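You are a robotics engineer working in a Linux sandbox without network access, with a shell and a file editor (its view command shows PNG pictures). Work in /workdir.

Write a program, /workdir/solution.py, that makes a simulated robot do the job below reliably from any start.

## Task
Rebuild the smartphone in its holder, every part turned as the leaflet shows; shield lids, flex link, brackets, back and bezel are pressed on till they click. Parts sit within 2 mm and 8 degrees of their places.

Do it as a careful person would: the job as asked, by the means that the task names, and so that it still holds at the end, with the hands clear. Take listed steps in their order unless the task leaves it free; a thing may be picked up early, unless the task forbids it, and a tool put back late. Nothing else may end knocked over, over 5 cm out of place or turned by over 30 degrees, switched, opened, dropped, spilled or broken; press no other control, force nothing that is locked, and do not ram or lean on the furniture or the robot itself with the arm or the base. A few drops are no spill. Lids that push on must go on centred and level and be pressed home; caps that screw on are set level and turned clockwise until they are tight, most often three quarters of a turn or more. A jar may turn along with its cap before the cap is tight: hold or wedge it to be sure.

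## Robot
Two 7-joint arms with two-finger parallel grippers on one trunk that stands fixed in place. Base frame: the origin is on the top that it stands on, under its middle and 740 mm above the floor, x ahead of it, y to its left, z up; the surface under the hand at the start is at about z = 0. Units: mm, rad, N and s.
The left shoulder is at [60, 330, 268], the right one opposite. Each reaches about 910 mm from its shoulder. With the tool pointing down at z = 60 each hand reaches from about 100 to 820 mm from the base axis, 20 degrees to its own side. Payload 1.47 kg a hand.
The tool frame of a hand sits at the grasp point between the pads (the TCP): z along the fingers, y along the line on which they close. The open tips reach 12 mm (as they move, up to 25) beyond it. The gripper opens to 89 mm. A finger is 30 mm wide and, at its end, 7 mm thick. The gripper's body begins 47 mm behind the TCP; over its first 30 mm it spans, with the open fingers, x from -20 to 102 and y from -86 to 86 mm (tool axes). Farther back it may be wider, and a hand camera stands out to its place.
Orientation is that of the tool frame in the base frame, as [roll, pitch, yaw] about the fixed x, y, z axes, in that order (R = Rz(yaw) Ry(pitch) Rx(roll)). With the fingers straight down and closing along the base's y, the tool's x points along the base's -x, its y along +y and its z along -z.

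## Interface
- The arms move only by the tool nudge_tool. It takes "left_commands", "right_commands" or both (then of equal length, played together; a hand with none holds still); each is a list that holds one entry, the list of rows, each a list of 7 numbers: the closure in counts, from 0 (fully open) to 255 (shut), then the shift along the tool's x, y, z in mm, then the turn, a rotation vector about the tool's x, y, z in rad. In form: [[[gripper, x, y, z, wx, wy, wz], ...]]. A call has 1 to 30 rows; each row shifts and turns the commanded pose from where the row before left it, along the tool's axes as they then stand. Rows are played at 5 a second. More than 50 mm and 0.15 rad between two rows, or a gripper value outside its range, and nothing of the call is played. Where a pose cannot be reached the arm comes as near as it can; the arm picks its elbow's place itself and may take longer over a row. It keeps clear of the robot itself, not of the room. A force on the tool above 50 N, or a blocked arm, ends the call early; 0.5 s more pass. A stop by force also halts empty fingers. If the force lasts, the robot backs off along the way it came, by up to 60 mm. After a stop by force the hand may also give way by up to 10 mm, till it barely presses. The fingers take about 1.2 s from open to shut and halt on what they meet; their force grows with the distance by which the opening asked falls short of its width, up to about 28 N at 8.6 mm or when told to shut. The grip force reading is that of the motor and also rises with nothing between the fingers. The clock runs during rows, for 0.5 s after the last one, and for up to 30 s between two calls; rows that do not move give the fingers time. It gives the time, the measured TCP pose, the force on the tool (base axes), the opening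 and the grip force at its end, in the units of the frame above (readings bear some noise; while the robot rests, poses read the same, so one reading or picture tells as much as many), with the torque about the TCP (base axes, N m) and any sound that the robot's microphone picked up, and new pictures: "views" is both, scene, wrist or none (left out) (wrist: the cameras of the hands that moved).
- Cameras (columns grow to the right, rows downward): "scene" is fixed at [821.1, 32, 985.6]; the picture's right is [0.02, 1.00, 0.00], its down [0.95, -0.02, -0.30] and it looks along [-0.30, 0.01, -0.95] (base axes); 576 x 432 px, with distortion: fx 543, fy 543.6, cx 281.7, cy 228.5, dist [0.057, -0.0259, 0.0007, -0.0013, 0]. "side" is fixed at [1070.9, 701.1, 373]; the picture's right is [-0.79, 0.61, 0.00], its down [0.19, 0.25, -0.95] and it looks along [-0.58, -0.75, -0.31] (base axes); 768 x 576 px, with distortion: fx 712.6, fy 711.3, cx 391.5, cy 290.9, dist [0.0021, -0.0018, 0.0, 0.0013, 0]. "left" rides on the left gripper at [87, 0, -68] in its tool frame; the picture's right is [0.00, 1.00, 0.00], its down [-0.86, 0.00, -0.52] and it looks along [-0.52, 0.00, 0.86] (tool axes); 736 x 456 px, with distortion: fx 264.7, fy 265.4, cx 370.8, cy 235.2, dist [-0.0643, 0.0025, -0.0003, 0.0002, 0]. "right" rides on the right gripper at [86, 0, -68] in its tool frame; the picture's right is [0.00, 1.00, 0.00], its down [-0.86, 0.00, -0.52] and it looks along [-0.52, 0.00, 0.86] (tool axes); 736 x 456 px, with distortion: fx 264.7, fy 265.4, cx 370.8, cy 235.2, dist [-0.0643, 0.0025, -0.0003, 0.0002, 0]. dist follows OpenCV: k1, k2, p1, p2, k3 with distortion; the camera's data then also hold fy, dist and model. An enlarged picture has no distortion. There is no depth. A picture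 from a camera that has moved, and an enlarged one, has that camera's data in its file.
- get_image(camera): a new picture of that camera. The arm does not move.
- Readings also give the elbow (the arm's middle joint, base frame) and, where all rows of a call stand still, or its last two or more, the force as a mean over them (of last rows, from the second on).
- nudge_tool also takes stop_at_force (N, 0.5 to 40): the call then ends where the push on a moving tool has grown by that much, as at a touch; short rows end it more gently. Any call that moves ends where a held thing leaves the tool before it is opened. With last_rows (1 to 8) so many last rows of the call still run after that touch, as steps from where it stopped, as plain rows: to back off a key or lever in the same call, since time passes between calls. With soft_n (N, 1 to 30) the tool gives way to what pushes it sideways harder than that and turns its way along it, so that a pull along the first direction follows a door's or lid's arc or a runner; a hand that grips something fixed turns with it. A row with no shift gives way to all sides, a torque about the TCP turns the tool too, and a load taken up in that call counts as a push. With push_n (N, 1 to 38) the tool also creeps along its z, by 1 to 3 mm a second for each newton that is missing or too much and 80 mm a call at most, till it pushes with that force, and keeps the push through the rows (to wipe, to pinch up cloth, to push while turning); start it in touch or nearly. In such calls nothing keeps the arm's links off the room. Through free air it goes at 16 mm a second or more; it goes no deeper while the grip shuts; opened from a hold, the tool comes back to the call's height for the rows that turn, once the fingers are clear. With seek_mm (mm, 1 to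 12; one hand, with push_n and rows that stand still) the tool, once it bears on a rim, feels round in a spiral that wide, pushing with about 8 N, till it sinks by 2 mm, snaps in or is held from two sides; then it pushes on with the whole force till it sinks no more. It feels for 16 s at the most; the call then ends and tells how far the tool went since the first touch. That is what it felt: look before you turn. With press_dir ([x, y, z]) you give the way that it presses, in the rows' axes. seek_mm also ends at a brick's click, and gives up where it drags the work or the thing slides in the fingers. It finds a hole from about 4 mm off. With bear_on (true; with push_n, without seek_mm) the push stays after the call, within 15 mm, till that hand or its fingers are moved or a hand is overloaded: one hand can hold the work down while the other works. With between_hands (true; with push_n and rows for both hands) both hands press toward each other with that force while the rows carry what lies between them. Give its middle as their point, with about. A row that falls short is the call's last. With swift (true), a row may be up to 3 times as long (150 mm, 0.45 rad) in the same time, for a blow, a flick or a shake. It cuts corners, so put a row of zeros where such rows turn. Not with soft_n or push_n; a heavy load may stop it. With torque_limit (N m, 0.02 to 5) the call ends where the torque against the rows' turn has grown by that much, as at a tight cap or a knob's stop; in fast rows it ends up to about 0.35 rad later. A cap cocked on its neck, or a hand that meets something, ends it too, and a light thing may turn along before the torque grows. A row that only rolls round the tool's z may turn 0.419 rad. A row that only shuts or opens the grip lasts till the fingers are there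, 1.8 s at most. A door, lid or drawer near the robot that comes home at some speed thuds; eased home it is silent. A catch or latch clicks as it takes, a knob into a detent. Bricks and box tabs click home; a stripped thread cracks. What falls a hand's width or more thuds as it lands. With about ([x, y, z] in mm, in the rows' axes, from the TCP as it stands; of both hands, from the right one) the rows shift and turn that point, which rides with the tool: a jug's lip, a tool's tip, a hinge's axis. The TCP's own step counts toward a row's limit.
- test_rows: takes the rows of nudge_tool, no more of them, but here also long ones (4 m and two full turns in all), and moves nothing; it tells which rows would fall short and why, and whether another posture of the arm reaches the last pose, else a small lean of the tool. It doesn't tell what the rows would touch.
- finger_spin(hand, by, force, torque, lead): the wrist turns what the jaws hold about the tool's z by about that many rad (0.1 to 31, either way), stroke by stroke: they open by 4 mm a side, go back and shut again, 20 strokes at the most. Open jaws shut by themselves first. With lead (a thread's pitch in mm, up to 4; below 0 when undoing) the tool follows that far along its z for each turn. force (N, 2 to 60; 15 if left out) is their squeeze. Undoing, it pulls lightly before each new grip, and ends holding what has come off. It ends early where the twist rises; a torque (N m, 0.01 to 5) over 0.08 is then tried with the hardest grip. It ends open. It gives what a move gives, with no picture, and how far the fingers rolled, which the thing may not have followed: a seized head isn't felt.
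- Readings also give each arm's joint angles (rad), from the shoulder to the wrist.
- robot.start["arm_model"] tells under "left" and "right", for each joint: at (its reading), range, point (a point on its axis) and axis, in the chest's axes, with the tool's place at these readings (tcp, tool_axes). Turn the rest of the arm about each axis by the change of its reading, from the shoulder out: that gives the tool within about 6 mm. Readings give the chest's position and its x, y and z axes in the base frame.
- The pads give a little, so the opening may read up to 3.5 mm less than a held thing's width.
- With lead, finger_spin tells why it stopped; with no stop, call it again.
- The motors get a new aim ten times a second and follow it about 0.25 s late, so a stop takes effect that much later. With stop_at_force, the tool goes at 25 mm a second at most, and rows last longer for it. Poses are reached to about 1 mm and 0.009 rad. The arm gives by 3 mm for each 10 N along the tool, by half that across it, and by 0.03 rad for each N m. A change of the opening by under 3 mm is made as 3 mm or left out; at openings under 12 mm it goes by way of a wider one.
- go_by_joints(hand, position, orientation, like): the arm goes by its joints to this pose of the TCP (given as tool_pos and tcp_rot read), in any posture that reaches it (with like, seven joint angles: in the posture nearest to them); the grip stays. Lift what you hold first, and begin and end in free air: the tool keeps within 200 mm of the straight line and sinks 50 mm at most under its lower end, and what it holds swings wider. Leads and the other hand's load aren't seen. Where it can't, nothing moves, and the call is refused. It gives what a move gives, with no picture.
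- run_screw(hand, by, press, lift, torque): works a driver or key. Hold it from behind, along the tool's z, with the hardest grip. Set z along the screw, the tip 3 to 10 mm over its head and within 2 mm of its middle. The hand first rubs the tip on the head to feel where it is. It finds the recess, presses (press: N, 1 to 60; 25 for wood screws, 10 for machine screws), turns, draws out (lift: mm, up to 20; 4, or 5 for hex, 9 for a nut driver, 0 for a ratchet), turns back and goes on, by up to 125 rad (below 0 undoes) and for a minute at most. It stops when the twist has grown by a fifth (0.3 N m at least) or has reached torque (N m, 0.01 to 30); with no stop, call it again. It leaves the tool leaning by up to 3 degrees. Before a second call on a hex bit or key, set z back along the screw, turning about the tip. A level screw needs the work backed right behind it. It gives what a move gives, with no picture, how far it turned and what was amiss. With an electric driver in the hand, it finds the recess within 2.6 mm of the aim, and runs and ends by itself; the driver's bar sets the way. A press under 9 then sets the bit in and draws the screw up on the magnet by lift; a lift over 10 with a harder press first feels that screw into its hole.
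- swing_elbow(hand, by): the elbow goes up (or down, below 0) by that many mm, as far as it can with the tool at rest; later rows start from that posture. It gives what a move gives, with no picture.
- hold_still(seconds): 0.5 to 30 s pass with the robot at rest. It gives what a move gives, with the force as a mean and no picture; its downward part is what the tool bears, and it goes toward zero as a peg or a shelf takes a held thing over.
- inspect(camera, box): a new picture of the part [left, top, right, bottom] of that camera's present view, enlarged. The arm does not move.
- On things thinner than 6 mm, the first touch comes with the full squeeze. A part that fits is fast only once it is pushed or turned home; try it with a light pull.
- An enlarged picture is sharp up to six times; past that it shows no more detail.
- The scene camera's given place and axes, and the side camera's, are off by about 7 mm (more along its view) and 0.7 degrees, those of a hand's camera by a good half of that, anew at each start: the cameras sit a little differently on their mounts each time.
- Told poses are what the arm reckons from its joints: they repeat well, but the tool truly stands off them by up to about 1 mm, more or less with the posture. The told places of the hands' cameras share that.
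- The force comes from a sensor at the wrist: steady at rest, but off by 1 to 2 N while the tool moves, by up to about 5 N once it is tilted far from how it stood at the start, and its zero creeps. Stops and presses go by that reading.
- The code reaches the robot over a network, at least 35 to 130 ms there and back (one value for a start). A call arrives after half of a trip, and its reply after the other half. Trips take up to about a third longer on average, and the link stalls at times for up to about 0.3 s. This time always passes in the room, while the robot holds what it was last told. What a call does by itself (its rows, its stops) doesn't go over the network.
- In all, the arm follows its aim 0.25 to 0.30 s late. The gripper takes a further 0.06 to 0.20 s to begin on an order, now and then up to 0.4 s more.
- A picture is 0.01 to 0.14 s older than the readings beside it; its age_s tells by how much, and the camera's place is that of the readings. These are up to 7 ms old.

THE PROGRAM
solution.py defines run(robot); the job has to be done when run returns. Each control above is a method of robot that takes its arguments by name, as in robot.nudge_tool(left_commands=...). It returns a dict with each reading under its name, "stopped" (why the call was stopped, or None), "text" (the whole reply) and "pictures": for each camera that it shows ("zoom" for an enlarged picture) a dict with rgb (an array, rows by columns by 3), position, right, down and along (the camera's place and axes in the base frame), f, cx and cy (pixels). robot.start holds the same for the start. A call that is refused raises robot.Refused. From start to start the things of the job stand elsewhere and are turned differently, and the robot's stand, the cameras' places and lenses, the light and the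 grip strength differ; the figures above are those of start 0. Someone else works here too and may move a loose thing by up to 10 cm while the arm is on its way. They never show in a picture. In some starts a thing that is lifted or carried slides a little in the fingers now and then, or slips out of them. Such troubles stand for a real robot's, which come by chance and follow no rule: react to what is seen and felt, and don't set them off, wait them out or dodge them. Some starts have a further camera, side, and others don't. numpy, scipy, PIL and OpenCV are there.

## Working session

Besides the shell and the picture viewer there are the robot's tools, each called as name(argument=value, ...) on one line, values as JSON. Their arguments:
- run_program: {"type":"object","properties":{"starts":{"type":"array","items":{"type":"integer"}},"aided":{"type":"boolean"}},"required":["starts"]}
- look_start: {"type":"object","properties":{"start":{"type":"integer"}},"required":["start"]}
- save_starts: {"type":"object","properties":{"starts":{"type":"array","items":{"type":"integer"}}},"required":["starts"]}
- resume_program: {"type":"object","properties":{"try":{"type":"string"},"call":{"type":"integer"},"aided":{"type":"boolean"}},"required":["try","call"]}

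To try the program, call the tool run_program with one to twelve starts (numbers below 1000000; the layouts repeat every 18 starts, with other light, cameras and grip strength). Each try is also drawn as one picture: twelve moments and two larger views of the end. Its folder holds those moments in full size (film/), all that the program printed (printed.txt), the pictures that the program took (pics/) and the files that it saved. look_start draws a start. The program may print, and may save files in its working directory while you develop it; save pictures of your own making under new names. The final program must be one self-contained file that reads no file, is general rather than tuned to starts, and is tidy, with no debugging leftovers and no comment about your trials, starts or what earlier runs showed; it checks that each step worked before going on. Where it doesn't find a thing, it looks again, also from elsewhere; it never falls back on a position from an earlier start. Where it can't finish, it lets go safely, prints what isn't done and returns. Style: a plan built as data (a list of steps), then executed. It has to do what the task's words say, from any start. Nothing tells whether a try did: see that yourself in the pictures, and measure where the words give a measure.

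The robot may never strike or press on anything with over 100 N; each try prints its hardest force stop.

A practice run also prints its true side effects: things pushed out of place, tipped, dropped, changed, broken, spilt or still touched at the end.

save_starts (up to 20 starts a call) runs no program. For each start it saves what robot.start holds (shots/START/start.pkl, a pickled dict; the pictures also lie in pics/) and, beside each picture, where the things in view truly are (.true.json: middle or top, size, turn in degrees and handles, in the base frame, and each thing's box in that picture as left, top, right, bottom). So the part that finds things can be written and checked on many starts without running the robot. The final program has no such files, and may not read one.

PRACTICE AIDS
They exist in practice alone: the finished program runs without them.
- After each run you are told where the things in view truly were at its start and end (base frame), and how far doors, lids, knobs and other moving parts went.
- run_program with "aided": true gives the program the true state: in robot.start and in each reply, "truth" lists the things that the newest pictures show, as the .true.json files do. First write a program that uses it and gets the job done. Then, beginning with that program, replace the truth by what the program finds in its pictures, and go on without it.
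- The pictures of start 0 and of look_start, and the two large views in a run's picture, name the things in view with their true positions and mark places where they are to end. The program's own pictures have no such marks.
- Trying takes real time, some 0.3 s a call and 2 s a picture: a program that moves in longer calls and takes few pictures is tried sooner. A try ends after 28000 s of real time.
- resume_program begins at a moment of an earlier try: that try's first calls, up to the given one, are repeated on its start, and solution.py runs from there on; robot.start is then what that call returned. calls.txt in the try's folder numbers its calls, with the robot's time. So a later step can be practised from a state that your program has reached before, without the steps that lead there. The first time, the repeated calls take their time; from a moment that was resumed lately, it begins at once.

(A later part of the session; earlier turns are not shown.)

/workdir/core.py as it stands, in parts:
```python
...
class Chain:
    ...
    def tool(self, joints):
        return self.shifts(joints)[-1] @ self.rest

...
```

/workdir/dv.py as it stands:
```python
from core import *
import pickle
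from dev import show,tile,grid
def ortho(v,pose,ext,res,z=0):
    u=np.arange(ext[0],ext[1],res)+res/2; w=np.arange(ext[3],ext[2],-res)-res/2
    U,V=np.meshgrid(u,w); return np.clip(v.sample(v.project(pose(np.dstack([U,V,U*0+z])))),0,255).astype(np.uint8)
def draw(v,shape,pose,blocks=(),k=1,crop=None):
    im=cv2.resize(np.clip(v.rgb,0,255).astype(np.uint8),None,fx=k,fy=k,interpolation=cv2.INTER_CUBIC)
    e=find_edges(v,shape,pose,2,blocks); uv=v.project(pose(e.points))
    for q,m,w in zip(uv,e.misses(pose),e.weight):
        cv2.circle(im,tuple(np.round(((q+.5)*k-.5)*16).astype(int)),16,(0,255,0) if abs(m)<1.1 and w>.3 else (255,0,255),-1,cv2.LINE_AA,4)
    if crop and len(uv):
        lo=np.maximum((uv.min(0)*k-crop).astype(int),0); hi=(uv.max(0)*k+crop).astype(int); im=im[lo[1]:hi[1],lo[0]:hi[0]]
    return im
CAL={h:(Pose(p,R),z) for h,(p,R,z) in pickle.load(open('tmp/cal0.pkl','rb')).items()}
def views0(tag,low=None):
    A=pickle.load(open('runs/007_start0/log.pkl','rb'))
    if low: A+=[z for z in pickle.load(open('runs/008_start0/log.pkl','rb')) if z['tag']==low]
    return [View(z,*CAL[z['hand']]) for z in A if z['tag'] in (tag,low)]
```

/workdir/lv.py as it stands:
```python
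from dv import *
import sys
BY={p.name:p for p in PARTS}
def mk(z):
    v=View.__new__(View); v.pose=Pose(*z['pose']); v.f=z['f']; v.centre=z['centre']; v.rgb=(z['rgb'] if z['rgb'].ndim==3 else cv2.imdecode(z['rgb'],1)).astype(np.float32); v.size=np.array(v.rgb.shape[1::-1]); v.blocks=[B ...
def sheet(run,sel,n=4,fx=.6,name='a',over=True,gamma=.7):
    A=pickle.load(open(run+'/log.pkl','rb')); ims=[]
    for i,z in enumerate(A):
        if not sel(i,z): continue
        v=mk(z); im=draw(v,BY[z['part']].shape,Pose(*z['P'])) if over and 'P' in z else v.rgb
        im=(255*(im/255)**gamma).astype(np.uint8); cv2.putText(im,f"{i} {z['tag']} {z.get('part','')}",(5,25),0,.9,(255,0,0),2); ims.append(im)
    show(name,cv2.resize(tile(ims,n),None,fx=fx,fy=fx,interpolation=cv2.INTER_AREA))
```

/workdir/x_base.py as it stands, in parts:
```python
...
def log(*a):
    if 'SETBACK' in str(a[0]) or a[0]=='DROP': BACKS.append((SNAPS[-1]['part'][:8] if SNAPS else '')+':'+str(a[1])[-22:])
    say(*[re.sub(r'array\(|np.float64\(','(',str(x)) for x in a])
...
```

run_program(starts=[37,38,39,41,43,44,45,46,47,48,50,52])

```text
start 37: the program ran to its end; ended at 1622 s after 1272 calls; force stops 0; side effects: none; picture: runs/037_start37/film.png
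truly, at the start (base frame, mm): clamped phone frame middle [485.0, 0.0, 18.0], turned 90.0 degrees; main camera middle [628.0, -169.0, 7.0], turned -64.0 degrees; wide camera middle [644.0, 85.0, 7.0], turned 28.0 degrees; front camera middle [615.0, -264.0, 7.0], turned -157.0 degrees; earpiece middle [443.0, -205.0, 9.0], turned -171.0 degrees; ringer module middle [633.0, 8.0, 7.0], turned 166.0 degrees; headphone jack middle [659.0, -50.0, 7.0], turned 116.0 degrees; vibration unit middle [582.0, 211.0, 7.0], turned -32.0 degrees; antenna module middle [679.0, -222.0, 4.0], turned -34.0 degrees; fingerprint sensor middle [622.0, -346.0, 7.0], turned 163.0 degrees; green main board middle [530.0, -170.0, 15.0], turned 90.0 degrees; blue charging board middle [546.0, 140.0, 16.0], turned 90.0 degrees; smartphone battery middle [565.0, -270.0, 16.0], turned 90.0 degrees; large shield lid middle [610.0, -130.0, 15.0], turned 90.0 degrees; small shield lid middle [610.0, -190.0, 15.0], turned 90.0 degrees; main flex link middle [480.0, 210.0, 14.0], turned 90.0 degrees
truly, at the end (base frame, mm): clamped phone frame middle [485.0, 0.0, 18.0], turned 90.0 degrees; main camera middle [426.0, -20.0, 31.0], turned -180.0 degrees; wide camera middle [427.0, -5.0, 31.0], turned 91.0 degrees; front camera middle [426.0, 8.0, 31.0], turned 91.0 degrees; earpiece middle [427.0, 20.0, 31.0], turned -90.0 degrees; ringer module middle [542.0, -20.0, 31.0], turned -90.0 degrees; headphone jack middle [543.0, 19.0, 31.0], turned 90.0 degrees; vibration unit middle [521.0, 22.0, 31.0], turned 90.0 degrees; antenna module middle [500.0, 23.0, 31.0], turned 91.0 degrees; fingerprint sensor middle [480.0, 22.0, 31.0], turned -90.0 degrees; green main board middle [451.0, -1.0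, 30.0], turned 90.0 degrees; blue charging board middle [543.0, 0.0, 31.0], turned 89.0 degrees; smartphone battery middle [500.0, -6.0, 31.0], turned 90.0 degrees; large shield lid middle [446.0, -14.0, 33.0], turned 90.0 degrees; small shield lid middle [446.0, 13.0, 33.0], turned 90.0 degrees; main flex link middle [500.0, 0.0, 33.0], turned 91.0 degrees
The phone is rebuilt.
real | 2462 | cpu | 209 | 1 | setbacks | black br:it did not go home

start 38: the program ran to its end; ended at 1646 s after 1207 calls; force stops 0; side effects: none; picture: runs/037_start38/film.png
truly, at the start (base frame, mm): clamped phone frame middle [534.0, 82.0, 18.0], turned -74.0 degrees; main camera middle [352.0, 64.0, 7.0], turned 83.0 degrees; wide camera middle [356.0, 117.0, 7.0], turned 11.0 degrees; front camera middle [502.0, -184.0, 7.0], turned -60.0 degrees; earpiece middle [370.0, 18.0, 7.0], turned 24.0 degrees; ringer module middle [438.0, 197.0, 7.0], turned -34.0 degrees; headphone jack middle [582.0, 212.0, 7.0], turned 146.0 degrees; vibration unit middle [637.0, 406.0, 7.0], turned 72.0 degrees; antenna module middle [619.0, -45.0, 7.0], turned -45.0 degrees; fingerprint sensor middle [384.0, -252.0, 7.0], turned -178.0 degrees; green main board middle [530.0, -70.0, 15.0], turned 90.0 degrees; blue charging board middle [546.0, 240.0, 16.0], turned 90.0 degrees; smartphone battery middle [565.0, -170.0, 16.0], turned 90.0 degrees; large shield lid middle [610.0, -30.0, 15.0], turned 90.0 degrees; small shield lid middle [610.0, -90.0, 15.0], turned 90.0 degrees; main flex link middle [480.0, 310.0, 14.0], turned 90.0 degrees
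truly, at the end (base frame, mm): clamped phone frame middle [534.0, 82.0, 18.0], turned -74.0 degrees; main camera middle [585.0, 118.0, 31.0], turned -164.0 degrees; wide camera middle [590.0, 102.0, 31.0], turned 108.0 degrees; front camera middle [593.0, 90.0, 31.0], turned 106.0 degrees; earpiece middle [597.0, 79.0, 31.0], turned 106.0 degrees; ringer module middle [474.0, 85.0, 31.0], turned -73.0 degrees; headphone jack middle [485.0, 47.0, 31.0], turned 107.0 degrees; vibration unit middle [507.0, 50.0, 31.0], turned -74.0 degrees; antenna module middle [527.0, 56.0, 31.0], turned -74.0 degrees; fingerprint sensor middle [547.0, 62.0, 31.0], turned -74.0 degrees; green main board middle [567.0, 91.0, 30.0], turned -74.0 degrees; blue charging board middle [479.0, 65.0, 31.0], turned -74.0 degrees; smartphone battery middle [518.0, 83.0, 31.0], turned -74.0 degrees; large shield lid middle [568.0, 105.0, 33.0], turned 107.0 degrees; small shield lid middle [576.0, 79.0, 33.0], turned 106.0 degrees; main flex link middle [520.0, 78.0, 33.0], turned -74.0 degrees
The phone is rebuilt.
real | 2332 | cpu | 161 | 1 | setbacks | headphon:it did not go home

start 39: the program ran to its end; ended at 941 s after 692 calls; force stops 0; side effects: none; picture: runs/037_start39/film.png
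truly, at the start (base frame, mm): clamped phone frame middle [475.0, 33.0, 18.0], turned -84.0 degrees; main camera middle [325.0, -99.0, 7.0], turned -163.0 degrees; wide camera middle [590.0, -181.0, 7.0], turned 41.0 degrees; front camera middle [373.0, -304.0, 7.0], turned -81.0 degrees; earpiece middle [553.0, -153.0, 7.0], turned 109.0 degrees; ringer module middle [307.0, -45.0, 7.0], turned 154.0 degrees; headphone jack middle [605.0, -90.0, 7.0], turned -129.0 degrees; vibration unit middle [569.0, 223.0, 7.0], turned 163.0 degrees; antenna module middle [630.0, -243.0, 5.0], turned 103.0 degrees; fingerprint sensor middle [380.0, -224.0, 7.0], turned -102.0 degrees; green main board middle [483.0, -157.0, 15.0], turned 90.0 degrees; blue charging board middle [497.0, 153.0, 16.0], turned 90.0 degrees; smartphone battery middle [519.0, -257.0, 16.0], turned 90.0 degrees; large shield lid middle [563.0, -117.0, 15.0], turned 90.0 degrees; small shield lid middle [563.0, -177.0, 15.0], turned 90.0 degrees; main flex link middle [432.0, 223.0, 14.0], turned 90.0 degrees
truly, at the end (base frame, mm): clamped phone frame middle [475.0, 33.0, 18.0], turned -84.0 degrees; main camera middle [531.0, 59.0, 31.0], turned -84.0 degrees; wide camera middle [533.0, 43.0, 31.0], turned -174.0 degrees; front camera middle [534.0, 31.0, 31.0], turned 96.0 degrees; earpiece middle [535.0, 18.0, 31.0], turned 96.0 degrees; ringer module middle [416.0, 47.0, 31.0], turned -84.0 degrees; headphone jack middle [420.0, 9.0, 31.0], turned -84.0 degrees; vibration unit middle [442.0, 7.0, 31.0], turned 96.0 degrees; antenna module middle [630.0, -243.0, 5.0], turned 103.0 degrees; fingerprint sensor middle [380.0, -224.0, 7.0], turned -102.0 degrees; green main board middle [483.0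, -157.0, 15.0], turned 90.0 degrees; blue charging board middle [418.0, 27.0, 31.0], turned -84.0 degrees; smartphone battery middle [519.0, -257.0, 16.0], turned 90.0 degrees; large shield lid middle [563.0, -117.0, 15.0], turned 90.0 degrees; small shield lid middle [563.0, -177.0, 15.0], turned 90.0 degrees; main flex link middle [432.0, 223.0, 14.0], turned 90.0 degrees
Could not fit the antenna: it is no longer there.
Not done: fit the antenna; fit the fingerprint sensor; check the parts in the frame; fit the main board; fit the battery; fit the small shield lid; fit the large shield lid; fit the flex link; fit the black bracket; fit the silver bracket; fit the back; fit the bezel
real | 1498 | cpu | 138 | 13 | setbacks | antenna:it is no longer there | antenna:it is no longer there | antenna:it is no longer there | antenna:it is no longer there | antenna:it is no longer there | antenna:it is no longer there

start 41: the program ran to its end; ended at 2206 s after 1486 calls; force stops 0; side effects: none; picture: runs/037_start41/film.png
truly, at the start (base frame, mm): clamped phone frame middle [533.0, 82.0, 18.0], turned -96.0 degrees; main camera middle [349.0, 126.0, 7.0], turned 3.0 degrees; wide camera middle [688.0, 15.0, 3.0], turned 85.0 degrees; front camera middle [592.0, -220.0, 7.0], turned -4.0 degrees; earpiece middle [371.0, 240.0, 7.0], turned -140.0 degrees; ringer module middle [366.0, 282.0, 7.0], turned 156.0 degrees; headphone jack middle [580.0, 469.0, 7.0], turned -141.0 degrees; vibration unit middle [634.0, 395.0, 7.0], turned -80.0 degrees; antenna module middle [532.0, -108.0, 7.0], turned -66.0 degrees; fingerprint sensor middle [633.0, -152.0, 7.0], turned 115.0 degrees; green main board middle [530.0, -70.0, 15.0], turned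 90.0 degrees; blue charging board middle [546.0, 240.0, 16.0], turned 90.0 degrees; smartphone battery middle [565.0, -170.0, 16.0], turned 90.0 degrees; large shield lid middle [610.0, -30.0, 15.0], turned 90.0 degrees; small shield lid middle [610.0, -90.0, 15.0], turned 90.0 degrees; main flex link middle [480.0, 310.0, 14.0], turned 90.0 degrees
truly, at the end (base frame, mm): clamped phone frame middle [533.0, 82.0, 18.0], turned -96.0 degrees; main camera middle [594.0, 96.0, 31.0], turned 85.0 degrees; wide camera middle [592.0, 80.0, 31.0], turned 84.0 degrees; front camera middle [591.0, 68.0, 31.0], turned 84.0 degrees; earpiece middle [590.0, 55.0, 31.0], turned 85.0 degrees; ringer module middle [478.0, 108.0, 31.0], turned 84.0 degrees; headphone jack middle [475.0, 68.0, 31.0], turned -96.0 degrees; vibration unit middle [496.0, 63.0, 31.0], turned -96.0 degrees; antenna module middle [516.0, 60.0, 31.0], turned -96.0 degrees; fingerprint sensor middle [537.0, 58.0, 31.0], turned 174.0 degrees; green main board middle [567.0, 78.0, 30.0], turned -96.0 degrees; blue charging board middle [476.0, 88.0, 31.0], turned -96.0 degrees; smartphone battery middle [519.0, 89.0, 31.0], turned -96.0 degrees; large shield lid middle [573.0, 90.0, 33.0], turned 84.0 degrees; small shield lid middle [570.0, 64.0, 33.0], turned 84.0 degrees; main flex link middle [519.0, 84.0, 34.0], turned 97.0 degrees
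Could not fit the flex link: the fingers met something.
Not done: fit the flex link; check the parts in the frame; fit the black bracket; fit the silver bracket; fit the back; fit the bezel
real | 2969 | cpu | 389 | 15 | setbacks | ringer:s now the measured one | vibratio:it slid in the fingers | flex lin:s now the measured one | flex lin: fingers met something | flex lin: fingers met something | flex lin: fingers met something

start 43: the program ran to its end; ended at 1548 s after 1132 calls; force stops 0; side effects: none; picture: runs/037_start43/film.png
truly, at the start (base frame, mm): clamped phone frame middle [485.0, 100.0, 18.0], turned 90.0 degrees; main camera middle [622.0, -48.0, 7.0], turned -103.0 degrees; wide camera middle [360.0, 144.0, 7.0], turned -90.0 degrees; front camera middle [636.0, -119.0, 7.0], turned 37.0 degrees; earpiece middle [619.0, 70.0, 7.0], turned 36.0 degrees; ringer module middle [385.0, 13.0, 7.0], turned -21.0 degrees; headphone jack middle [688.0, 181.0, 3.0], turned 167.0 degrees; vibration unit middle [358.0, 357.0, 7.0], turned 177.0 degrees; antenna module middle [467.0, -4.0, 7.0], turned 104.0 degrees; fingerprint sensor middle [408.0, -133.0, 7.0], turned -37.0 degrees; green main board middle [530.0, -70.0, 15.0], turned 90.0 degrees; blue charging board middle [546.0, 240.0, 16.0], turned 90.0 degrees; smartphone battery middle [565.0, -170.0, 16.0], turned 90.0 degrees; large shield lid middle [610.0, -30.0, 15.0], turned 89.0 degrees; small shield lid middle [610.0, -90.0, 15.0], turned 90.0 degrees; main flex link middle [480.0, 310.0, 14.0], turned 90.0 degrees
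truly, at the end (base frame, mm): clamped phone frame middle [485.0, 100.0, 18.0], turned 90.0 degrees; main camera middle [426.0, 79.0, 31.0], turned 90.0 degrees; wide camera middle [426.0, 95.0, 31.0], turned -90.0 degrees; front camera middle [426.0, 108.0, 31.0], turned 92.0 degrees; earpiece middle [426.0, 120.0, 31.0], turned 90.0 degrees; ringer module middle [542.0, 80.0, 31.0], turned 90.0 degrees; headphone jack middle [542.0, 119.0, 31.0], turned -90.0 degrees; vibration unit middle [520.0, 123.0, 31.0], turned -90.0 degrees; antenna module middle [500.0, 123.0, 31.0], turned 90.0 degrees; fingerprint sensor middle [479.0, 123.0, 31.0], turned 180.0 degrees; green main board middle [446.0, 100.0, 32.0], turned 92.0 degrees; blue charging board middle [543.0, 100.0, 31.0], turned 90.0 degrees; smartphone battery middle [500.0, 94.0, 31.0], turned 90.0 degrees; large shield lid middle [610.0, -30.0, 15.0], turned 89.0 degrees; small shield lid middle [454.0, 115.0, 33.0], turned 92.0 degrees; main flex link middle [480.0, 310.0, 14.0], turned 90.0 degrees
Could not fit the small shield lid: the fingers met something.
Not done: fit the small shield lid; fit the large shield lid; fit the flex link; check the parts in the frame; fit the black bracket; fit the silver bracket; fit the back; fit the bezel
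real | 2170 | cpu | 244 | 15 | setbacks | antenna:it is no longer there | antenna:the fingers lost it | small sh:it did not go home | small sh: fingers met something | small sh: fingers met something | small sh:it is not at its seat

start 44: the program ran to its end; ended at 1554 s after 1146 calls; force stops 0; side effects: none; picture: runs/037_start44/film.png
truly, at the start (base frame, mm): clamped phone frame middle [561.0, -38.0, 18.0], turned -94.0 degrees; main camera middle [363.0, 25.0, 7.0], turned 139.0 degrees; wide camera middle [403.0, -128.0, 7.0], turned -18.0 degrees; front camera middle [477.0, -310.0, 7.0], turned 20.0 degrees; earpiece middle [346.0, -167.0, 7.0], turned 1.0 degrees; ringer module middle [631.0, 381.0, 7.0], turned 128.0 degrees; headphone jack middle [672.0, 146.0, 6.0], turned -132.0 degrees; vibration unit middle [362.0, 289.0, 7.0], turned -124.0 degrees; antenna module middle [363.0, -11.0, 7.0], turned 6.0 degrees; fingerprint sensor middle [579.0, -228.0, 7.0], turned -107.0 degrees; green main board middle [530.0, -170.0, 15.0], turned 90.0 degrees; blue charging board middle [546.0, 140.0, 16.0], turned 90.0 degrees; smartphone battery middle [565.0, -270.0, 16.0], turned 90.0 degrees; large shield lid middle [610.0, -130.0, 15.0], turned 90.0 degrees; small shield lid middle [610.0, -190.0, 15.0], turned 90.0 degrees; main flex link middle [480.0, 210.0, 14.0], turned 90.0 degrees
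truly, at the end (base frame, mm): clamped phone frame middle [563.0, -39.0, 18.0], turned -94.0 degrees; main camera middle [623.0, -23.0, 31.0], turned 176.0 degrees; wide camera middle [622.0, -38.0, 31.0], turned -4.0 degrees; front camera middle [622.0, -51.0, 31.0], turned 86.0 degrees; earpiece middle [621.0, -63.0, 31.0], turned -94.0 degrees; ringer module middle [508.0, -15.0, 31.0], turned 86.0 degrees; headphone jack middle [505.0, -53.0, 31.0], turned 86.0 degrees; vibration unit middle [527.0, -59.0, 31.0], turned 86.0 degrees; antenna module middle [547.0, -61.0, 31.0], turned 86.0 degrees; fingerprint sensor middle [568.0, -62.0, 31.0], turned 176.0 degrees; green main board middle [597.0, -41.0, 30.0], turned -94.0 degrees; blue charging board middle [506.0, -35.0, 31.0], turned -95.0 degrees; smartphone battery middle [549.0, -32.0, 31.0], turned -94.0 degrees; large shield lid middle [603.0, -29.0, 33.0], turned 86.0 degrees; small shield lid middle [601.0, -56.0, 33.0], turned 86.0 degrees; main flex link middle [548.0, -38.0, 33.0], turned 86.0 degrees
The phone is rebuilt.
real | 2312 | cpu | 192 | 0 | setbacks

start 45: the program ran to its end; ended at 2023 s after 1428 calls; force stops 0; side effects: none; picture: runs/037_start45/film.png
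truly, at the start (base frame, mm): clamped phone frame middle [488.0, -64.0, 18.0], turned 89.0 degrees; main camera middle [406.0, 84.0, 7.0], turned -129.0 degrees; wide camera middle [658.0, -252.0, 7.0], turned -163.0 degrees; front camera middle [473.0, -326.0, 7.0], turned 134.0 degrees; earpiece middle [676.0, -23.0, 6.0], turned -126.0 degrees; ringer module middle [365.0, 83.0, 7.0], turned 144.0 degrees; headphone jack middle [618.0, -27.0, 7.0], turned -122.0 degrees; vibration unit middle [348.0, 266.0, 7.0], turned -39.0 degrees; antenna module middle [571.0, -196.0, 7.0], turned -123.0 degrees; fingerprint sensor middle [481.0, -219.0, 7.0], turned 110.0 degrees; green main board middle [530.0, -170.0, 15.0], turned 90.0 degrees; blue charging board middle [546.0, 140.0, 16.0], turned 90.0 degrees; smartphone battery middle [565.0, -270.0, 16.0], turned 90.0 degrees; large shield lid middle [610.0, -130.0, 15.0], turned 90.0 degrees; small shield lid middle [610.0, -190.0, 15.0], turned 90.0 degrees; main flex link middle [480.0, 210.0, 14.0], turned 90.0 degrees
truly, at the end (base frame, mm): clamped phone frame middle [486.0, -64.0, 18.0], turned 89.0 degrees; main camera middle [427.0, -82.0, 31.0], turned -91.0 degrees; wide camera middle [427.0, -67.0, 31.0], turned -91.0 degrees; front camera middle [427.0, -54.0, 31.0], turned -90.0 degrees; earpiece middle [428.0, -42.0, 31.0], turned -91.0 degrees; ringer module middle [542.0, -85.0, 31.0], turned 89.0 degrees; headphone jack middle [543.0, -46.0, 31.0], turned -90.0 degrees; vibration unit middle [521.0, -41.0, 31.0], turned 89.0 degrees; antenna module middle [501.0, -41.0, 31.0], turned 89.0 degrees; fingerprint sensor middle [480.0, -41.0, 31.0], turned 89.0 degrees; green main board middle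 [452.0, -62.0, 30.0], turned 89.0 degrees; blue charging board middle [543.0, -65.0, 31.0], turned 89.0 degrees; smartphone battery middle [501.0, -70.0, 31.0], turned 89.0 degrees; large shield lid middle [447.0, -75.0, 33.0], turned 88.0 degrees; small shield lid middle [447.0, -48.0, 33.0], turned 88.0 degrees; main flex link middle [501.0, -64.0, 33.0], turned 87.0 degrees
Could not fit the back: the left arm was stopped: stopped (left hand): the held thing left the tool; the commanded pose is now the measured one.
Not done: fit the back; fit the bezel
real | 2872 | cpu | 309 | 7 | setbacks | earpiece:the fingers lost it | earpiece:the fingers lost it | earpiece:the fingers lost it | earpiece:it is no longer there | back:it slid in the fingers | back:it slid in the fingers

start 46: the program ran to its end; ended at 1311 s after 824 calls; force stops 0; side effects: none; picture: runs/037_start46/film.png
truly, at the start (base frame, mm): clamped phone frame middle [494.0, 21.0, 18.0], turned -102.0 degrees; main camera middle [653.0, -275.0, 7.0], turned -164.0 degrees; wide camera middle [443.0, -116.0, 7.0], turned -147.0 degrees; front camera middle [621.0, -251.0, 7.0], turned 160.0 degrees; earpiece middle [640.0, -112.0, 7.0], turned 136.0 degrees; ringer module middle [630.0, 18.0, 7.0], turned 137.0 degrees; headphone jack middle [371.0, 82.0, 7.0], turned -159.0 degrees; vibration unit middle [640.0, 260.0, 7.0], turned -41.0 degrees; antenna module middle [440.0, -154.0, 7.0], turned 167.0 degrees; fingerprint sensor middle [515.0, -307.0, 7.0], turned 149.0 degrees; green main board middle [530.0, -170.0, 15.0], turned 90.0 degrees; blue charging board middle [546.0, 140.0, 16.0], turned 90.0 degrees; smartphone battery middle [565.0, -270.0,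 16.0], turned 90.0 degrees; large shield lid middle [610.0, -130.0, 15.0], turned 90.0 degrees; small shield lid middle [610.0, -190.0, 15.0], turned 90.0 degrees; main flex link middle [480.0, 210.0, 14.0], turned 90.0 degrees
truly, at the end (base frame, mm): clamped phone frame middle [494.0, 21.0, 18.0], turned -102.0 degrees; main camera middle [618.0, -61.0, 7.0], turned -7.0 degrees; wide camera middle [553.0, 13.0, 31.0], turned -101.0 degrees; front camera middle [550.0, 1.0, 31.0], turned -101.0 degrees; earpiece middle [548.0, -11.0, 31.0], turned 78.0 degrees; ringer module middle [630.0, 18.0, 7.0], turned 137.0 degrees; headphone jack middle [371.0, 82.0, 7.0], turned -159.0 degrees; vibration unit middle [640.0, 260.0, 7.0], turned -41.0 degrees; antenna module middle [440.0, -154.0, 7.0], turned 167.0 degrees; fingerprint sensor middle [515.0, -307.0, 7.0], turned 149.0 degrees; green main board middle [530.0, -170.0, 15.0], turned 90.0 degrees; blue charging board middle [546.0, 140.0, 16.0], turned 90.0 degrees; smartphone battery middle [565.0, -270.0, 16.0], turned 90.0 degrees; large shield lid middle [610.0, -130.0, 15.0], turned 90.0 degrees; small shield lid middle [610.0, -191.0, 15.0], turned 90.0 degrees; main flex link middle [480.0, 210.0, 14.0], turned 90.0 degrees
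Could not fit the main camera: it is no longer there.
Not done: fit the main camera; check the parts in the frame; fit the charging board; fit the headphone jack; fit the ringer; fit the vibration unit; fit the antenna; fit the fingerprint sensor; fit the main board; fit the battery; fit the small shield lid; fit the large shield lid; fit the flex link; fit the black bracket; fit the silver bracket; fit the back; fit the bezel
real | 2000 | cpu | 379 | 10 | setbacks | main cam:s now the measured one | main cam:the fingers lost it | main cam:s now the measured one | main cam:s now the measured one | main cam:it is no longer there | main cam:it is no longer there

start 47: the program ran to its end; ended at 1518 s after 1189 calls; force stops 0; side effects: none; picture: runs/037_start47/film.png
truly, at the start (base frame, mm): clamped phone frame middle [500.0, 116.0, 18.0], turned 85.0 degrees; main camera middle [673.0, -23.0, 6.0], turned -48.0 degrees; wide camera middle [647.0, -99.0, 7.0], turned 135.0 degrees; front camera middle [508.0, -132.0, 7.0], turned 117.0 degrees; earpiece middle [350.0, 137.0, 7.0], turned 143.0 degrees; ringer module middle [659.0, 85.0, 7.0], turned 86.0 degrees; headphone jack middle [365.0, 267.0, 7.0], turned 167.0 degrees; vibration unit middle [353.0, 354.0, 7.0], turned -60.0 degrees; antenna module middle [503.0, -77.0, 7.0], turned -18.0 degrees; fingerprint sensor middle [443.0, -241.0, 7.0], turned -111.0 degrees; green main board middle [530.0, -70.0, 15.0], turned 90.0 degrees; blue charging board middle [546.0, 240.0, 16.0], turned 90.0 degrees; smartphone battery middle [565.0, -170.0, 16.0], turned 90.0 degrees; large shield lid middle [610.0, -30.0, 15.0], turned 90.0 degrees; small shield lid middle [610.0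, -90.0, 15.0], turned 90.0 degrees; main flex link middle [480.0, 310.0, 14.0], turned 90.0 degrees
truly, at the end (base frame, mm): clamped phone frame middle [499.0, 116.0, 18.0], turned 85.0 degrees; main camera middle [438.0, 101.0, 31.0], turned 175.0 degrees; wide camera middle [440.0, 116.0, 31.0], turned 175.0 degrees; front camera middle [440.0, 129.0, 31.0], turned 85.0 degrees; earpiece middle [441.0, 141.0, 31.0], turned -95.0 degrees; ringer module middle [554.0, 92.0, 31.0], turned 85.0 degrees; headphone jack middle [557.0, 130.0, 31.0], turned -94.0 degrees; vibration unit middle [535.0, 136.0, 31.0], turned 85.0 degrees; antenna module middle [515.0, 137.0, 31.0], turned 85.0 degrees; fingerprint sensor middle [494.0, 139.0, 31.0], turned -95.0 degrees; green main board middle [465.0, 118.0, 30.0], turned 85.0 degrees; blue charging board middle [556.0, 111.0, 31.0], turned 85.0 degrees; smartphone battery middle [513.0, 109.0, 31.0], turned 85.0 degrees; large shield lid middle [459.0, 106.0, 33.0], turned 85.0 degrees; small shield lid middle [461.0, 133.0, 33.0], turned 85.0 degrees; main flex link middle [514.0, 115.0, 33.0], turned -94.0 degrees
The phone is rebuilt.
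real | 2275 | cpu | 161 | 0 | setbacks

start 48: the program ran to its end; ended at 1941 s after 1384 calls; force stops 0; side effects: none; picture: runs/037_start48/film.png
truly, at the start (base frame, mm): clamped phone frame middle [500.0, 79.0, 18.0], turned 84.0 degrees; main camera middle [501.0, -155.0, 7.0], turned -77.0 degrees; wide camera middle [580.0, -142.0, 7.0], turned -31.0 degrees; front camera middle [456.0, -289.0, 7.0], turned -168.0 degrees; earpiece middle [301.0, 146.0, 7.0], turned 79.0 degrees; ringer module middle [401.0, -78.0, 11.0], turned 27.0 degrees; headphone jack middle [549.0, 440.0, 7.0], turned 6.0 degrees; vibration unit middle [534.0, 258.0, 7.0], turned -170.0 degrees; antenna module middle [317.0, -51.0, 7.0], turned -62.0 degrees; fingerprint sensor middle [381.0, -238.0, 7.0], turned -91.0 degrees; green main board middle [480.0, -120.0, 15.0], turned 90.0 degrees; blue charging board middle [496.0, 190.0, 16.0], turned 90.0 degrees; smartphone battery middle [515.0, -220.0, 16.0], turned 90.0 degrees; large shield lid middle [560.0, -80.0, 15.0], turned 90.0 degrees; small shield lid middle [560.0, -140.0, 15.0], turned 90.0 degrees; main flex link middle [430.0, 260.0, 14.0], turned 90.0 degrees
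truly, at the end (base frame, mm): clamped phone frame middle [500.0, 79.0, 18.0], turned 84.0 degrees; main camera middle [440.0, 65.0, 31.0], turned -96.0 degrees; wide camera middle [441.0, 81.0, 31.0], turned -96.0 degrees; front camera middle [443.0, 93.0, 31.0], turned -96.0 degrees; earpiece middle [444.0, 105.0, 31.0], turned 83.0 degrees; ringer module middle [555.0, 53.0, 31.0], turned 85.0 degrees; headphone jack middle [559.0, 92.0, 31.0], turned -95.0 degrees; vibration unit middle [537.0, 98.0, 31.0], turned -96.0 degrees; antenna module middle [517.0, 100.0, 31.0], turned 84.0 degrees; fingerprint sensor middle [497.0, 102.0, 31.0], turned -7.0 degrees; green main board middle [466.0, 82.0, 30.0], turned 84.0 degrees; blue charging board middle [557.0, 72.0, 31.0], turned 84.0 degrees; smartphone battery middle [515.0, 71.0, 31.0], turned 84.0 degrees; large shield lid middle [460.0, 70.0, 33.0], turned 84.0 degrees; small shield lid middle [463.0, 97.0, 33.0], turned 84.0 degrees; main flex link middle [515.0, 77.0, 33.0], turned -97.0 degrees
The phone is rebuilt.
real | 2563 | cpu | 231 | 6 | setbacks | wide cam:it did not go home | wide cam: fingers met something | silver b:the fingers lost it | back:it slid in the fingers | back:it slid in the fingers | back:it slid in the fingers

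start 50: the program ran to its end; ended at 1745 s after 1355 calls; force stops 0; side effects: none; picture: runs/037_start50/film.png
truly, at the start (base frame, mm): clamped phone frame middle [485.0, 50.0, 18.0], turned 90.0 degrees; main camera middle [615.0, 153.0, 7.0], turned -120.0 degrees; wide camera middle [366.0, -117.0, 7.0], turned -113.0 degrees; front camera middle [439.0, -290.0, 7.0], turned 159.0 degrees; earpiece middle [355.0, 235.0, 7.0], turned 171.0 degrees; ringer module middle [683.0, 85.0, 3.0], turned -54.0 degrees; headphone jack middle [336.0, 350.0, 5.0], turned -53.0 degrees; vibration unit middle [562.0, 394.0, 7.0], turned -152.0 degrees; antenna module middle [353.0, -178.0, 7.0], turned -13.0 degrees; fingerprint sensor middle [419.0, -242.0, 7.0], turned -170.0 degrees; green main board middle [530.0, -120.0, 15.0], turned 90.0 degrees; blue charging board middle [546.0, 190.0, 16.0], turned 90.0 degrees; smartphone battery middle [565.0, -220.0, 16.0], turned 90.0 degrees; large shield lid middle [610.0, -80.0, 15.0], turned 90.0 degrees; small shield lid middle [610.0, -140.0, 15.0], turned 90.0 degrees; main flex link middle [480.0, 260.0, 14.0], turned 90.0 degrees
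truly, at the end (base frame, mm): clamped phone frame middle [485.0, 50.0, 18.0], turned 90.0 degrees; main camera middle [426.0, 30.0, 31.0], turned -90.0 degrees; wide camera middle [426.0, 45.0, 31.0], turned 180.0 degrees; front camera middle [426.0, 58.0, 31.0], turned -90.0 degrees; earpiece middle [426.0, 70.0, 31.0], turned 90.0 degrees; ringer module middle [542.0, 30.0, 31.0], turned -91.0 degrees; headphone jack middle [542.0, 69.0, 31.0], turned -90.0 degrees; vibration unit middle [520.0, 73.0, 31.0], turned -90.0 degrees; antenna module middle [500.0, 73.0, 31.0], turned 90.0 degrees; fingerprint sensor middle [479.0, 73.0, 31.0], turned -90.0 degrees; green main board middle [451.0, 50.0, 30.0], turned 90.0 degrees; blue charging board middle [542.0, 50.0, 31.0], turned 90.0 degrees; smartphone battery middle [500.0, 44.0, 31.0], turned 90.0 degrees; large shield lid middle [446.0, 37.0, 33.0], turned 90.0 degrees; small shield lid middle [446.0, 64.0, 33.0], turned 90.0 degrees; main flex link middle [500.0, 50.0, 33.0], turned 90.0 degrees
Could not fit the back: the fingers met something.
Not done: fit the back; fit the bezel
real | 2488 | cpu | 197 | 14 | setbacks | ringer: fingers met something | antenna:s now the measured one | back:it slid in the fingers | back:it slid in the fingers | back:s now the measured one | back:it slid in the fingers

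start 52: the program ran to its end; ended at 3178 s after 2227 calls; force stops 1, the hardest at 60 N; side effects: none; picture: runs/037_start52/film.png
truly, at the start (base frame, mm): clamped phone frame middle [485.0, 150.0, 18.0], turned 90.0 degrees; main camera middle [359.0, 50.0, 7.0], turned 89.0 degrees; wide camera middle [644.0, 86.0, 7.0], turned 101.0 degrees; front camera middle [488.0, -149.0, 7.0], turned 76.0 degrees; earpiece middle [630.0, -32.0, 7.0], turned -165.0 degrees; ringer module middle [603.0, 236.0, 7.0], turned 125.0 degrees; headphone jack middle [664.0, 314.0, 7.0], turned 16.0 degrees; vibration unit middle [439.0, 369.0, 9.0], turned 108.0 degrees; antenna module middle [373.0, 15.0, 7.0], turned 142.0 degrees; fingerprint sensor middle [383.0, -128.0, 7.0], turned 106.0 degrees; green main board middle [530.0, -20.0, 15.0], turned 90.0 degrees; blue charging board middle [546.0, 290.0, 16.0], turned 90.0 degrees; smartphone battery middle [565.0, -120.0, 16.0], turned 90.0 degrees; large shield lid middle [610.0, 20.0, 15.0], turned 90.0 degrees; small shield lid middle [610.0, -40.0, 15.0], turned 90.0 degrees; main flex link middle [480.0, 360.0, 14.0], turned 90.0 degrees
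truly, at the end (base frame, mm): clamped phone frame middle [485.0, 150.0, 18.0], turned 90.0 degrees; main camera middle [426.0, 130.0, 31.0], turned 1.0 degrees; wide camera middle [426.0, 145.0, 31.0], turned -90.0 degrees; front camera middle [426.0, 158.0, 31.0], turned -90.0 degrees; earpiece middle [426.0, 171.0, 31.0], turned -90.0 degrees; ringer module middle [542.0, 130.0, 31.0], turned -90.0 degrees; headphone jack middle [542.0, 169.0, 31.0], turned -90.0 degrees; vibration unit middle [520.0, 173.0, 31.0], turned 90.0 degrees; antenna module middle [500.0, 173.0, 31.0], turned 90.0 degrees; green main board middle [451.0, 150.0, 30.0], turned 90.0 degrees; blue charging board middle [543.0, 150.0, 31.0], turned 90.0 degrees; smartphone battery middle [500.0, 144.0, 31.0], turned 90.0 degrees; large shield lid middle [446.0, 137.0, 33.0], turned -90.0 degrees; small shield lid middle [446.0, 164.0, 33.0], turned 90.0 degrees; main flex link middle [500.0, 150.0, 33.0], turned -90.0 degrees; steel connector bracket middle [462.0, 150.0, 33.0], turned 90.0 degrees
The phone is rebuilt.
real | 4010 | cpu | 551 | 9 | setbacks | front ca:s now the measured one | front ca:it is no longer there | wide cam:s now the measured one | wide cam: fingers met something | wide cam:the fingers lost it | headphon:s now the measured one
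```

```bash
cd /workdir
f(){ grep -v "steer \|   frame \[" runs/037_start$1/log.txt; }; f 39 | awk '/== antenna/{f=1} f' | cut -c1-220 | head -24; echo ------; f 43 | awk '/== main board/{f=1} f' | cut -c1-200 | head -60
```

```text
== antenna 739.8
[126][127]  close antenna [ 629.21 -244.62    7.21] [('antenna', ([ 629.6 , -243.53,    6.  ]), 0, (0.86))]
 choose right cost 2.01 0.15 w 20 tool [-6.   -0.01 26.45] [  -0. -180.   -0.] seat False lift 0.0 0.0 pitch 0.0
[128][129]  refit [-0.11  1.62 -0.  ] 0.35
SETBACK it is no longer there
== antenna 760.3
[130][131]  close antenna [ 629.6  -243.53    6.  ] [('antenna', ([ 629.53, -243.68,    6.54]), 0, (0.93))]
 choose right cost 2.01 0.14 w 20 tool [-6.02 -0.01 26.45] [ -0.  179.9   0. ] seat False lift 0.0 0.0 pitch 0.0
[132][133]  refit [-0.01  2.14  0.  ] 0.31
SETBACK it is no longer there
== antenna 776.1
[134][135]  close antenna [ 629.53 -243.68    6.54] [('antenna', ([ 629.64, -243.75,    6.8 ]), 0, (0.93))]
 choose right cost 2.01 0.14 w 20 tool [-6.06  0.   26.44] [  0.  179.9  -0. ] seat False lift 0.0 0.0 pitch 0.0
[136][137]  refit [ 0.53  0.24 -0.  ] 0.32
SETBACK it is no longer there
== antenna 792.1
[138][139]  close antenna [ 629.64 -243.75    6.8 ] [('antenna', ([ 629.99, -243.18,    3.57]), 0, (0.79))]
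 choose right cost 2.19 0.32 w 20 tool [-9.03 -0.01 26.44] [ -0.  179.9   0. ] seat False lift 0.0 0.0 pitch 0.0
[140][141]  refit [ 0.3  -0.68 -0.  ] 0.33
SETBACK it is no longer there
== antenna 807.9
[142][143]  close antenna [ 629.99 -243.18    3.57] [('antenna', ([ 629.55, -243.71,    5.88]), 0, (0.87))]
 choose right cost 2.01 0.15 w 20 tool [-5.98 -0.01 26.45] [  -0. -180.   -0.] seat False lift 0.0 0.0 pitch 0.0
[144][145]  refit [ 0.09  1.47 -0.  ] 0.38
------
== main board 1083.4
[202][203]  close main board [530.91 -70.66  16.28] [('main boar', ([530.57, -70.48,  16.07]), 0, (0.84))]
 choose right cost 1.86 1.86 w 54 tool [-0.   -4.5  22.31] [ 127.3 -127.3   -0. ] seat True lift 1.8 -inf pitch 0.0
[204][205]  refit [-0.36 -0.    0.  ] 1.0
  touch True -0.11 [-1.4  0.2  2.5]
  depth error 0.05
[206]  refit [-0.12 -0.18  0.  ] 0.99
  shut 54.0 17.9 [-0.5  0.4 -0.3]
[207]  held [ 0.01  0.23 -0.01] [-0.27  0.02 -0.01] 0.98 54.0
[208]  held [ 0.09 -0.06 -0.01] [ 0.1  -0.35  0.03] 0.96 54.0
  steered [0.29 0.32 3.39] [-0.   0.5  0. ]
     down [0.43 0.02 2.29] 0.44 2.0
  steered [ 0.12 -0.05  3.73] [-0.7 -1.1  0. ]
     down [ 0.27 -0.    2.84] 0.28 2.5
[211]  seat main board [ 1.12 -0.01  1.27] [ 0.3 -2.6  0.2] 1.6 0.9
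     touch 0.21 [-0.1 -0.3  2.1]
     press 0.24 [0.5 0.5 3.3] False 
[213]  seat main board [0.1  0.08 0.26] [-0.  -0.1 -0.1] 0.19 0.88
[215]  seat earpiece [-0.3  -0.19  0.09] [-0.8  0.8 -0.4] 0.34 0.85
  seat front camera [0.13 0.11 0.07] [ 1.6 -1.5  0.6] 0.2 0.89
  seat wide camera [ 0.66  0.45 -0.7 ] [-0.4 -4.   0.1] 0.75 0.82
  seat main camera [ 0.06  0.19 -0.69] [ 1.  -2.6 -0.7] 0.73 0.84
  seat charging board [-0.07 -0.04  0.21] [ 0.3 -0.2  0. ] 0.19 0.73
  seat headphone jack [ 0.14 -0.26 -0.19] [-0.6 -0.9 -0.1] 0.27 0.97
  seat ringer [ 0.   -0.04 -0.21] [-1.5 -1.2 -0.3] 0.36 0.9
  seat vibration unit [-0.27  0.52  0.36] [ 7.4 -2.9  0.7] 0.94 0.8
  seat antenna [ 0.09 -0.02  0.18] [-0.2 -1.9 -0.4] 0.22 0.94
  seat fingerprint sensor [ 0.13 -0.29  0.48] [-0.6  1.7  0.2] 0.46 0.9
  seat main board [0.07 0.09 0.2 ] [ 0.  -0.1 -0. ] 0.15 0.86
== battery 1158.4
[216][217]  close battery [ 566.26 -171.02   14.26] [('battery', ([ 565.57, -170.87,   15.85]), 0, (0.86))]
 choose right cost 5.5 5.5 w 42 tool [ 0.    0.   25.12] [ 127.3 -127.3   -0. ] seat True lift 3.5 4.7 pitch 0.0
[218][219]  refit [-0.46  0.22 -0.  ] 0.99
  touch True 0.11 [-1.3  0.6  2.5]
  depth error -0.39
[220]  refit [ 0.73  0.04 -0.  ] 0.92
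  shut 42.0 18.1 [-0.3  0.7  0.1]
[221]  held [-0.21  0.17  0.01] [ 0.09  0.29 -0.03] 0.96 42.0
[222]  held [ 0.24 -0.17 -0.  ] [-0.01 -0.24  0.22] 0.91 42.0
  steered [-0.3   0.75  4.64] [-0.7 -0.1  0.2]
     down [-0.3   0.75  4.64] 0.81 0.0
  steered [0.13 0.14 4.93] [ 0.4 -0.4  0.2]
     down [0.13 0.14 4.93] 0.21 0.0
[225]  seat battery [-0.08  0.07  0.61] [-0.2  1.5 -0.4] 0.8 0.88
[227]  seat earpiece [-0.25 -0.18  0.02] [-0.9  0.2 -0.6] 0.29 0.87
  seat front camera [ 0.17  0.16 -0.09] [ 1.8 -2.1  0.3] 0.26 0.9
  seat wide camera [-0.17  0.31 -0.32] [-0.3  1.7  0.8] 0.39 0.81
  seat main camera [ 0.13  0.21 -0.82] [ 0.9 -3.1 -1.1] 0.85 0.86
  seat charging board [-0.07  0.07  0.34] [ 0.6 -0.4  0.1] 0.31 0.77
  seat headphone jack [ 0.2  -0.19 -0.11] [-0.7 -1.7 -0.3] 0.24 0.97
  seat ringer [ 0.06 -0.05 -0.3 ] [-1.4 -1.2 -0.4] 0.41 0.9
  seat vibration unit [-0.29  0.53  0.31] [ 7.  -2.2  0.6] 0.84 0.79
  seat antenna [-0.01  0.02  0.22] [-0.3 -1.1 -0.3] 0.23 0.95
  seat fingerprint sensor [ 0.1  -0.28  0.48] [-0.8  1.8 -0.4] 0.47 0.82
  seat main board [0.07 0.09 0.13] [-0.1 -0.  -0. ] 0.1 0.86
  seat battery [-0.01 -0.03  0.71] [ 0.2  0.8 -0.4] 0.71 0.87
== small shield lid 1211.9
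[228][229]  close small shield lid [611.49 -91.34  14.43] [('small shi', ([610.4 , -90.66,  14.86]), 0, (0.83))]
 choose right cost 2.26 2.26 w 15 tool [-0.   -4.5  24.84] [ 127.3 -127.3   -0. ] seat True lift 2.2 -inf pitch 0.0
[230][231]  refit [ 0.03  0.   -0.  ] 1.0
```

```bash
cd /workdir; cat > lg.sh <<'E'
# lg.sh RUN PATTERN N [skip]: filtered log from the first line matching PATTERN
grep -v "steer " runs/$1/log.txt | sed -E 's/   frame \[[^]]*\] [-0-9.]+ [0-9.]+$//' | grep -v '^\s*\(\[[0-9]*\]\)*\s*$' | awk "/$2/{f=1} f" | sed -E 's/stopped \((left|right) hand\): the held thing left the tool.*/LEFT-TOOL/; s/ +/ /g' | tail -n +${4:-1} | head -$3 | cut -c1-${W:-190}
E
sh lg.sh 037_start43 "== small sh" 60 4; python -c "
from lv import *
sheet('runs/037_start39',lambda i,z:i in(126,127,129,133),n=2,fx=.8)
"
```

```text
[230][231] refit [ 0.03 0. -0. ] 1.0
 touch True -0.04 [-0.9 0.6 2.3]
 depth error -0.12
[232] refit [ 0.17 0.08 -0. ] 1.0
 shut 15.2 16.2 [0. 0.6 0. ]
[233] held [-0.02 0.2 -0.01] [ 0.58 -1.04 0.28] 1.0 15.2
[234] held [ 0.06 -0.04 0. ] [-0.2 -0.07 0.15] 0.99 15.2
 steered [0.2 0.68 3.79] [-0.6 -0.1 -0.1]
 down [ 0.09 -0.1 3.59] 0.11 2.2
[237] seat small shield lid [-0.04 -0.28 2.21] [-0. -0.1 1.2] 1.44 0.83
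 touch 2.03 [-0.2 0.1 2.7]
 press -0.27 [ 0. -2.1 34.7] False 
SETBACK it did not go home
== small shield lid 1286.3
[238][239] close small shield lid [446.18 113.67 32.82] [('small shi', ([454.09, 116.36, 34.7 ]), 0, (0.73))]
 on frame [ 2.43 -8.09 0.82] [ 5.7 -0. -4.7] 0.94
 choose left cost 0.58 0.01 w 15 tool [-0.09 2.36 25.23] [ 124.5 -124.5 6.4] seat False lift 0.0 0.0 pitch 0.0
[240][241] refit [0.51 0.04 0. ] 0.96
 above wanted 2.1
SETBACK the fingers met something
== small shield lid 1309.4
[242][243] close small shield lid [454.09 116.36 34.7 ] [('small shi', ([453.49, 115.86, 34.46]), 0, (0.8))]
 on frame [ 2.12 -7.39 0.83] [ 6.2 -0.1 -4.9] 0.94
 choose left cost 4.46 0.01 w 15 tool [-0.07 2.57 25.26] [ 124.2 -124.2 6.9] seat False lift 0.0 0.0 pitch 0.0
[244][245] refit [-0.05 -0.12 0. ] 0.92
 above wanted 2.04
SETBACK the fingers met something
== small shield lid 1329.2
[246][247] close small shield lid [453.49 115.86 34.46] [('small shi', ([453.28, 115.92, 34.46]), 0, (0.76))]
 on frame [ 2.09 -7.23 0.99] [ 6. 0.3 -4.6] 0.94
 push [ 2.09 -7.23 0.99] [ 6. 0.3 -4.6] 3.32 [31.72 39. 27.63] [127.3 127.3 0. ] 4.2
 pushed -3.88 [ 0.1 0.4 -0.1] None
 pushed -2.68 [0.3 1.8 0.1] None
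 pushed -2.18 [0.5 3.2 0.4] None
 pushed -1.89 [0.6 3.7 0.5] None
 pushed -1.79 [0.8 5.3 1. ] None
 pushed -1.19 [0.8 5.9 1.4] None
 pushed -0.18 [-0.3 6.2 1.2] None
 pushed 0.02 [0.7 7.4 1. ] None
 pushed 0.12 [-0.2 8.7 1.8] None
 pushed 0.42 [-0.4 10.6 2.5] None
[249] seat small shield lid [ 0.16 1.05 -0.76] [ 3.7 -0.8 1.2] 1.22 0.23
SETBACK it is not at its seat
== small shield lid 1374.9
[250][251] close small shield lid [445.9 114.07 33.26] [('small shi', ([455.47, 114.57, 34.43]), 0, (0.79))]
 on frame [ 0.73 -9.44 0.74] [ 0.7 9.1 -178.5] 0.93
 choose left cost 8.22 0.75 w 11 tool [10.3 -2.31 24.23] [-174.2 -0. -0.8] seat False lift 0.0 0.0 pitch 0.0
[252][253] refit [ 0.16 0.26 -0. ] 0.96
 above wanted 2.56
SETBACK the fingers met something
== small shield lid 1396.1
[254][255] close small shield lid [455.47 114.57 34.43] [('small shi', ([454.88, 114.76, 34.23]), 0, (0.72))]
 on frame [ 0.87 -8.78 0.82] [ 1.2 9.5 -178.3] 0.92
 choose left cost 10.58 0.89 w 11 tool [-12.34 -2.41 23.96] [-173.9 -0.1 -1.3] seat False lift 0.0 0.0 pitch 0.0
[256][257] refit [ 0.24 0.36 -0. ] 0.99
 above wanted 2.59
SETBACK the fingers met something
== small shield lid 1417.6
[258][259] close small shield lid [454.88 114.76 34.23] [('small shi', ([454.77, 114.82, 34.59]), 0, (0.75))]
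 on frame [ 1.24 -8.31 0.44] [ 6.2 -1. 1.5] 0.95
```

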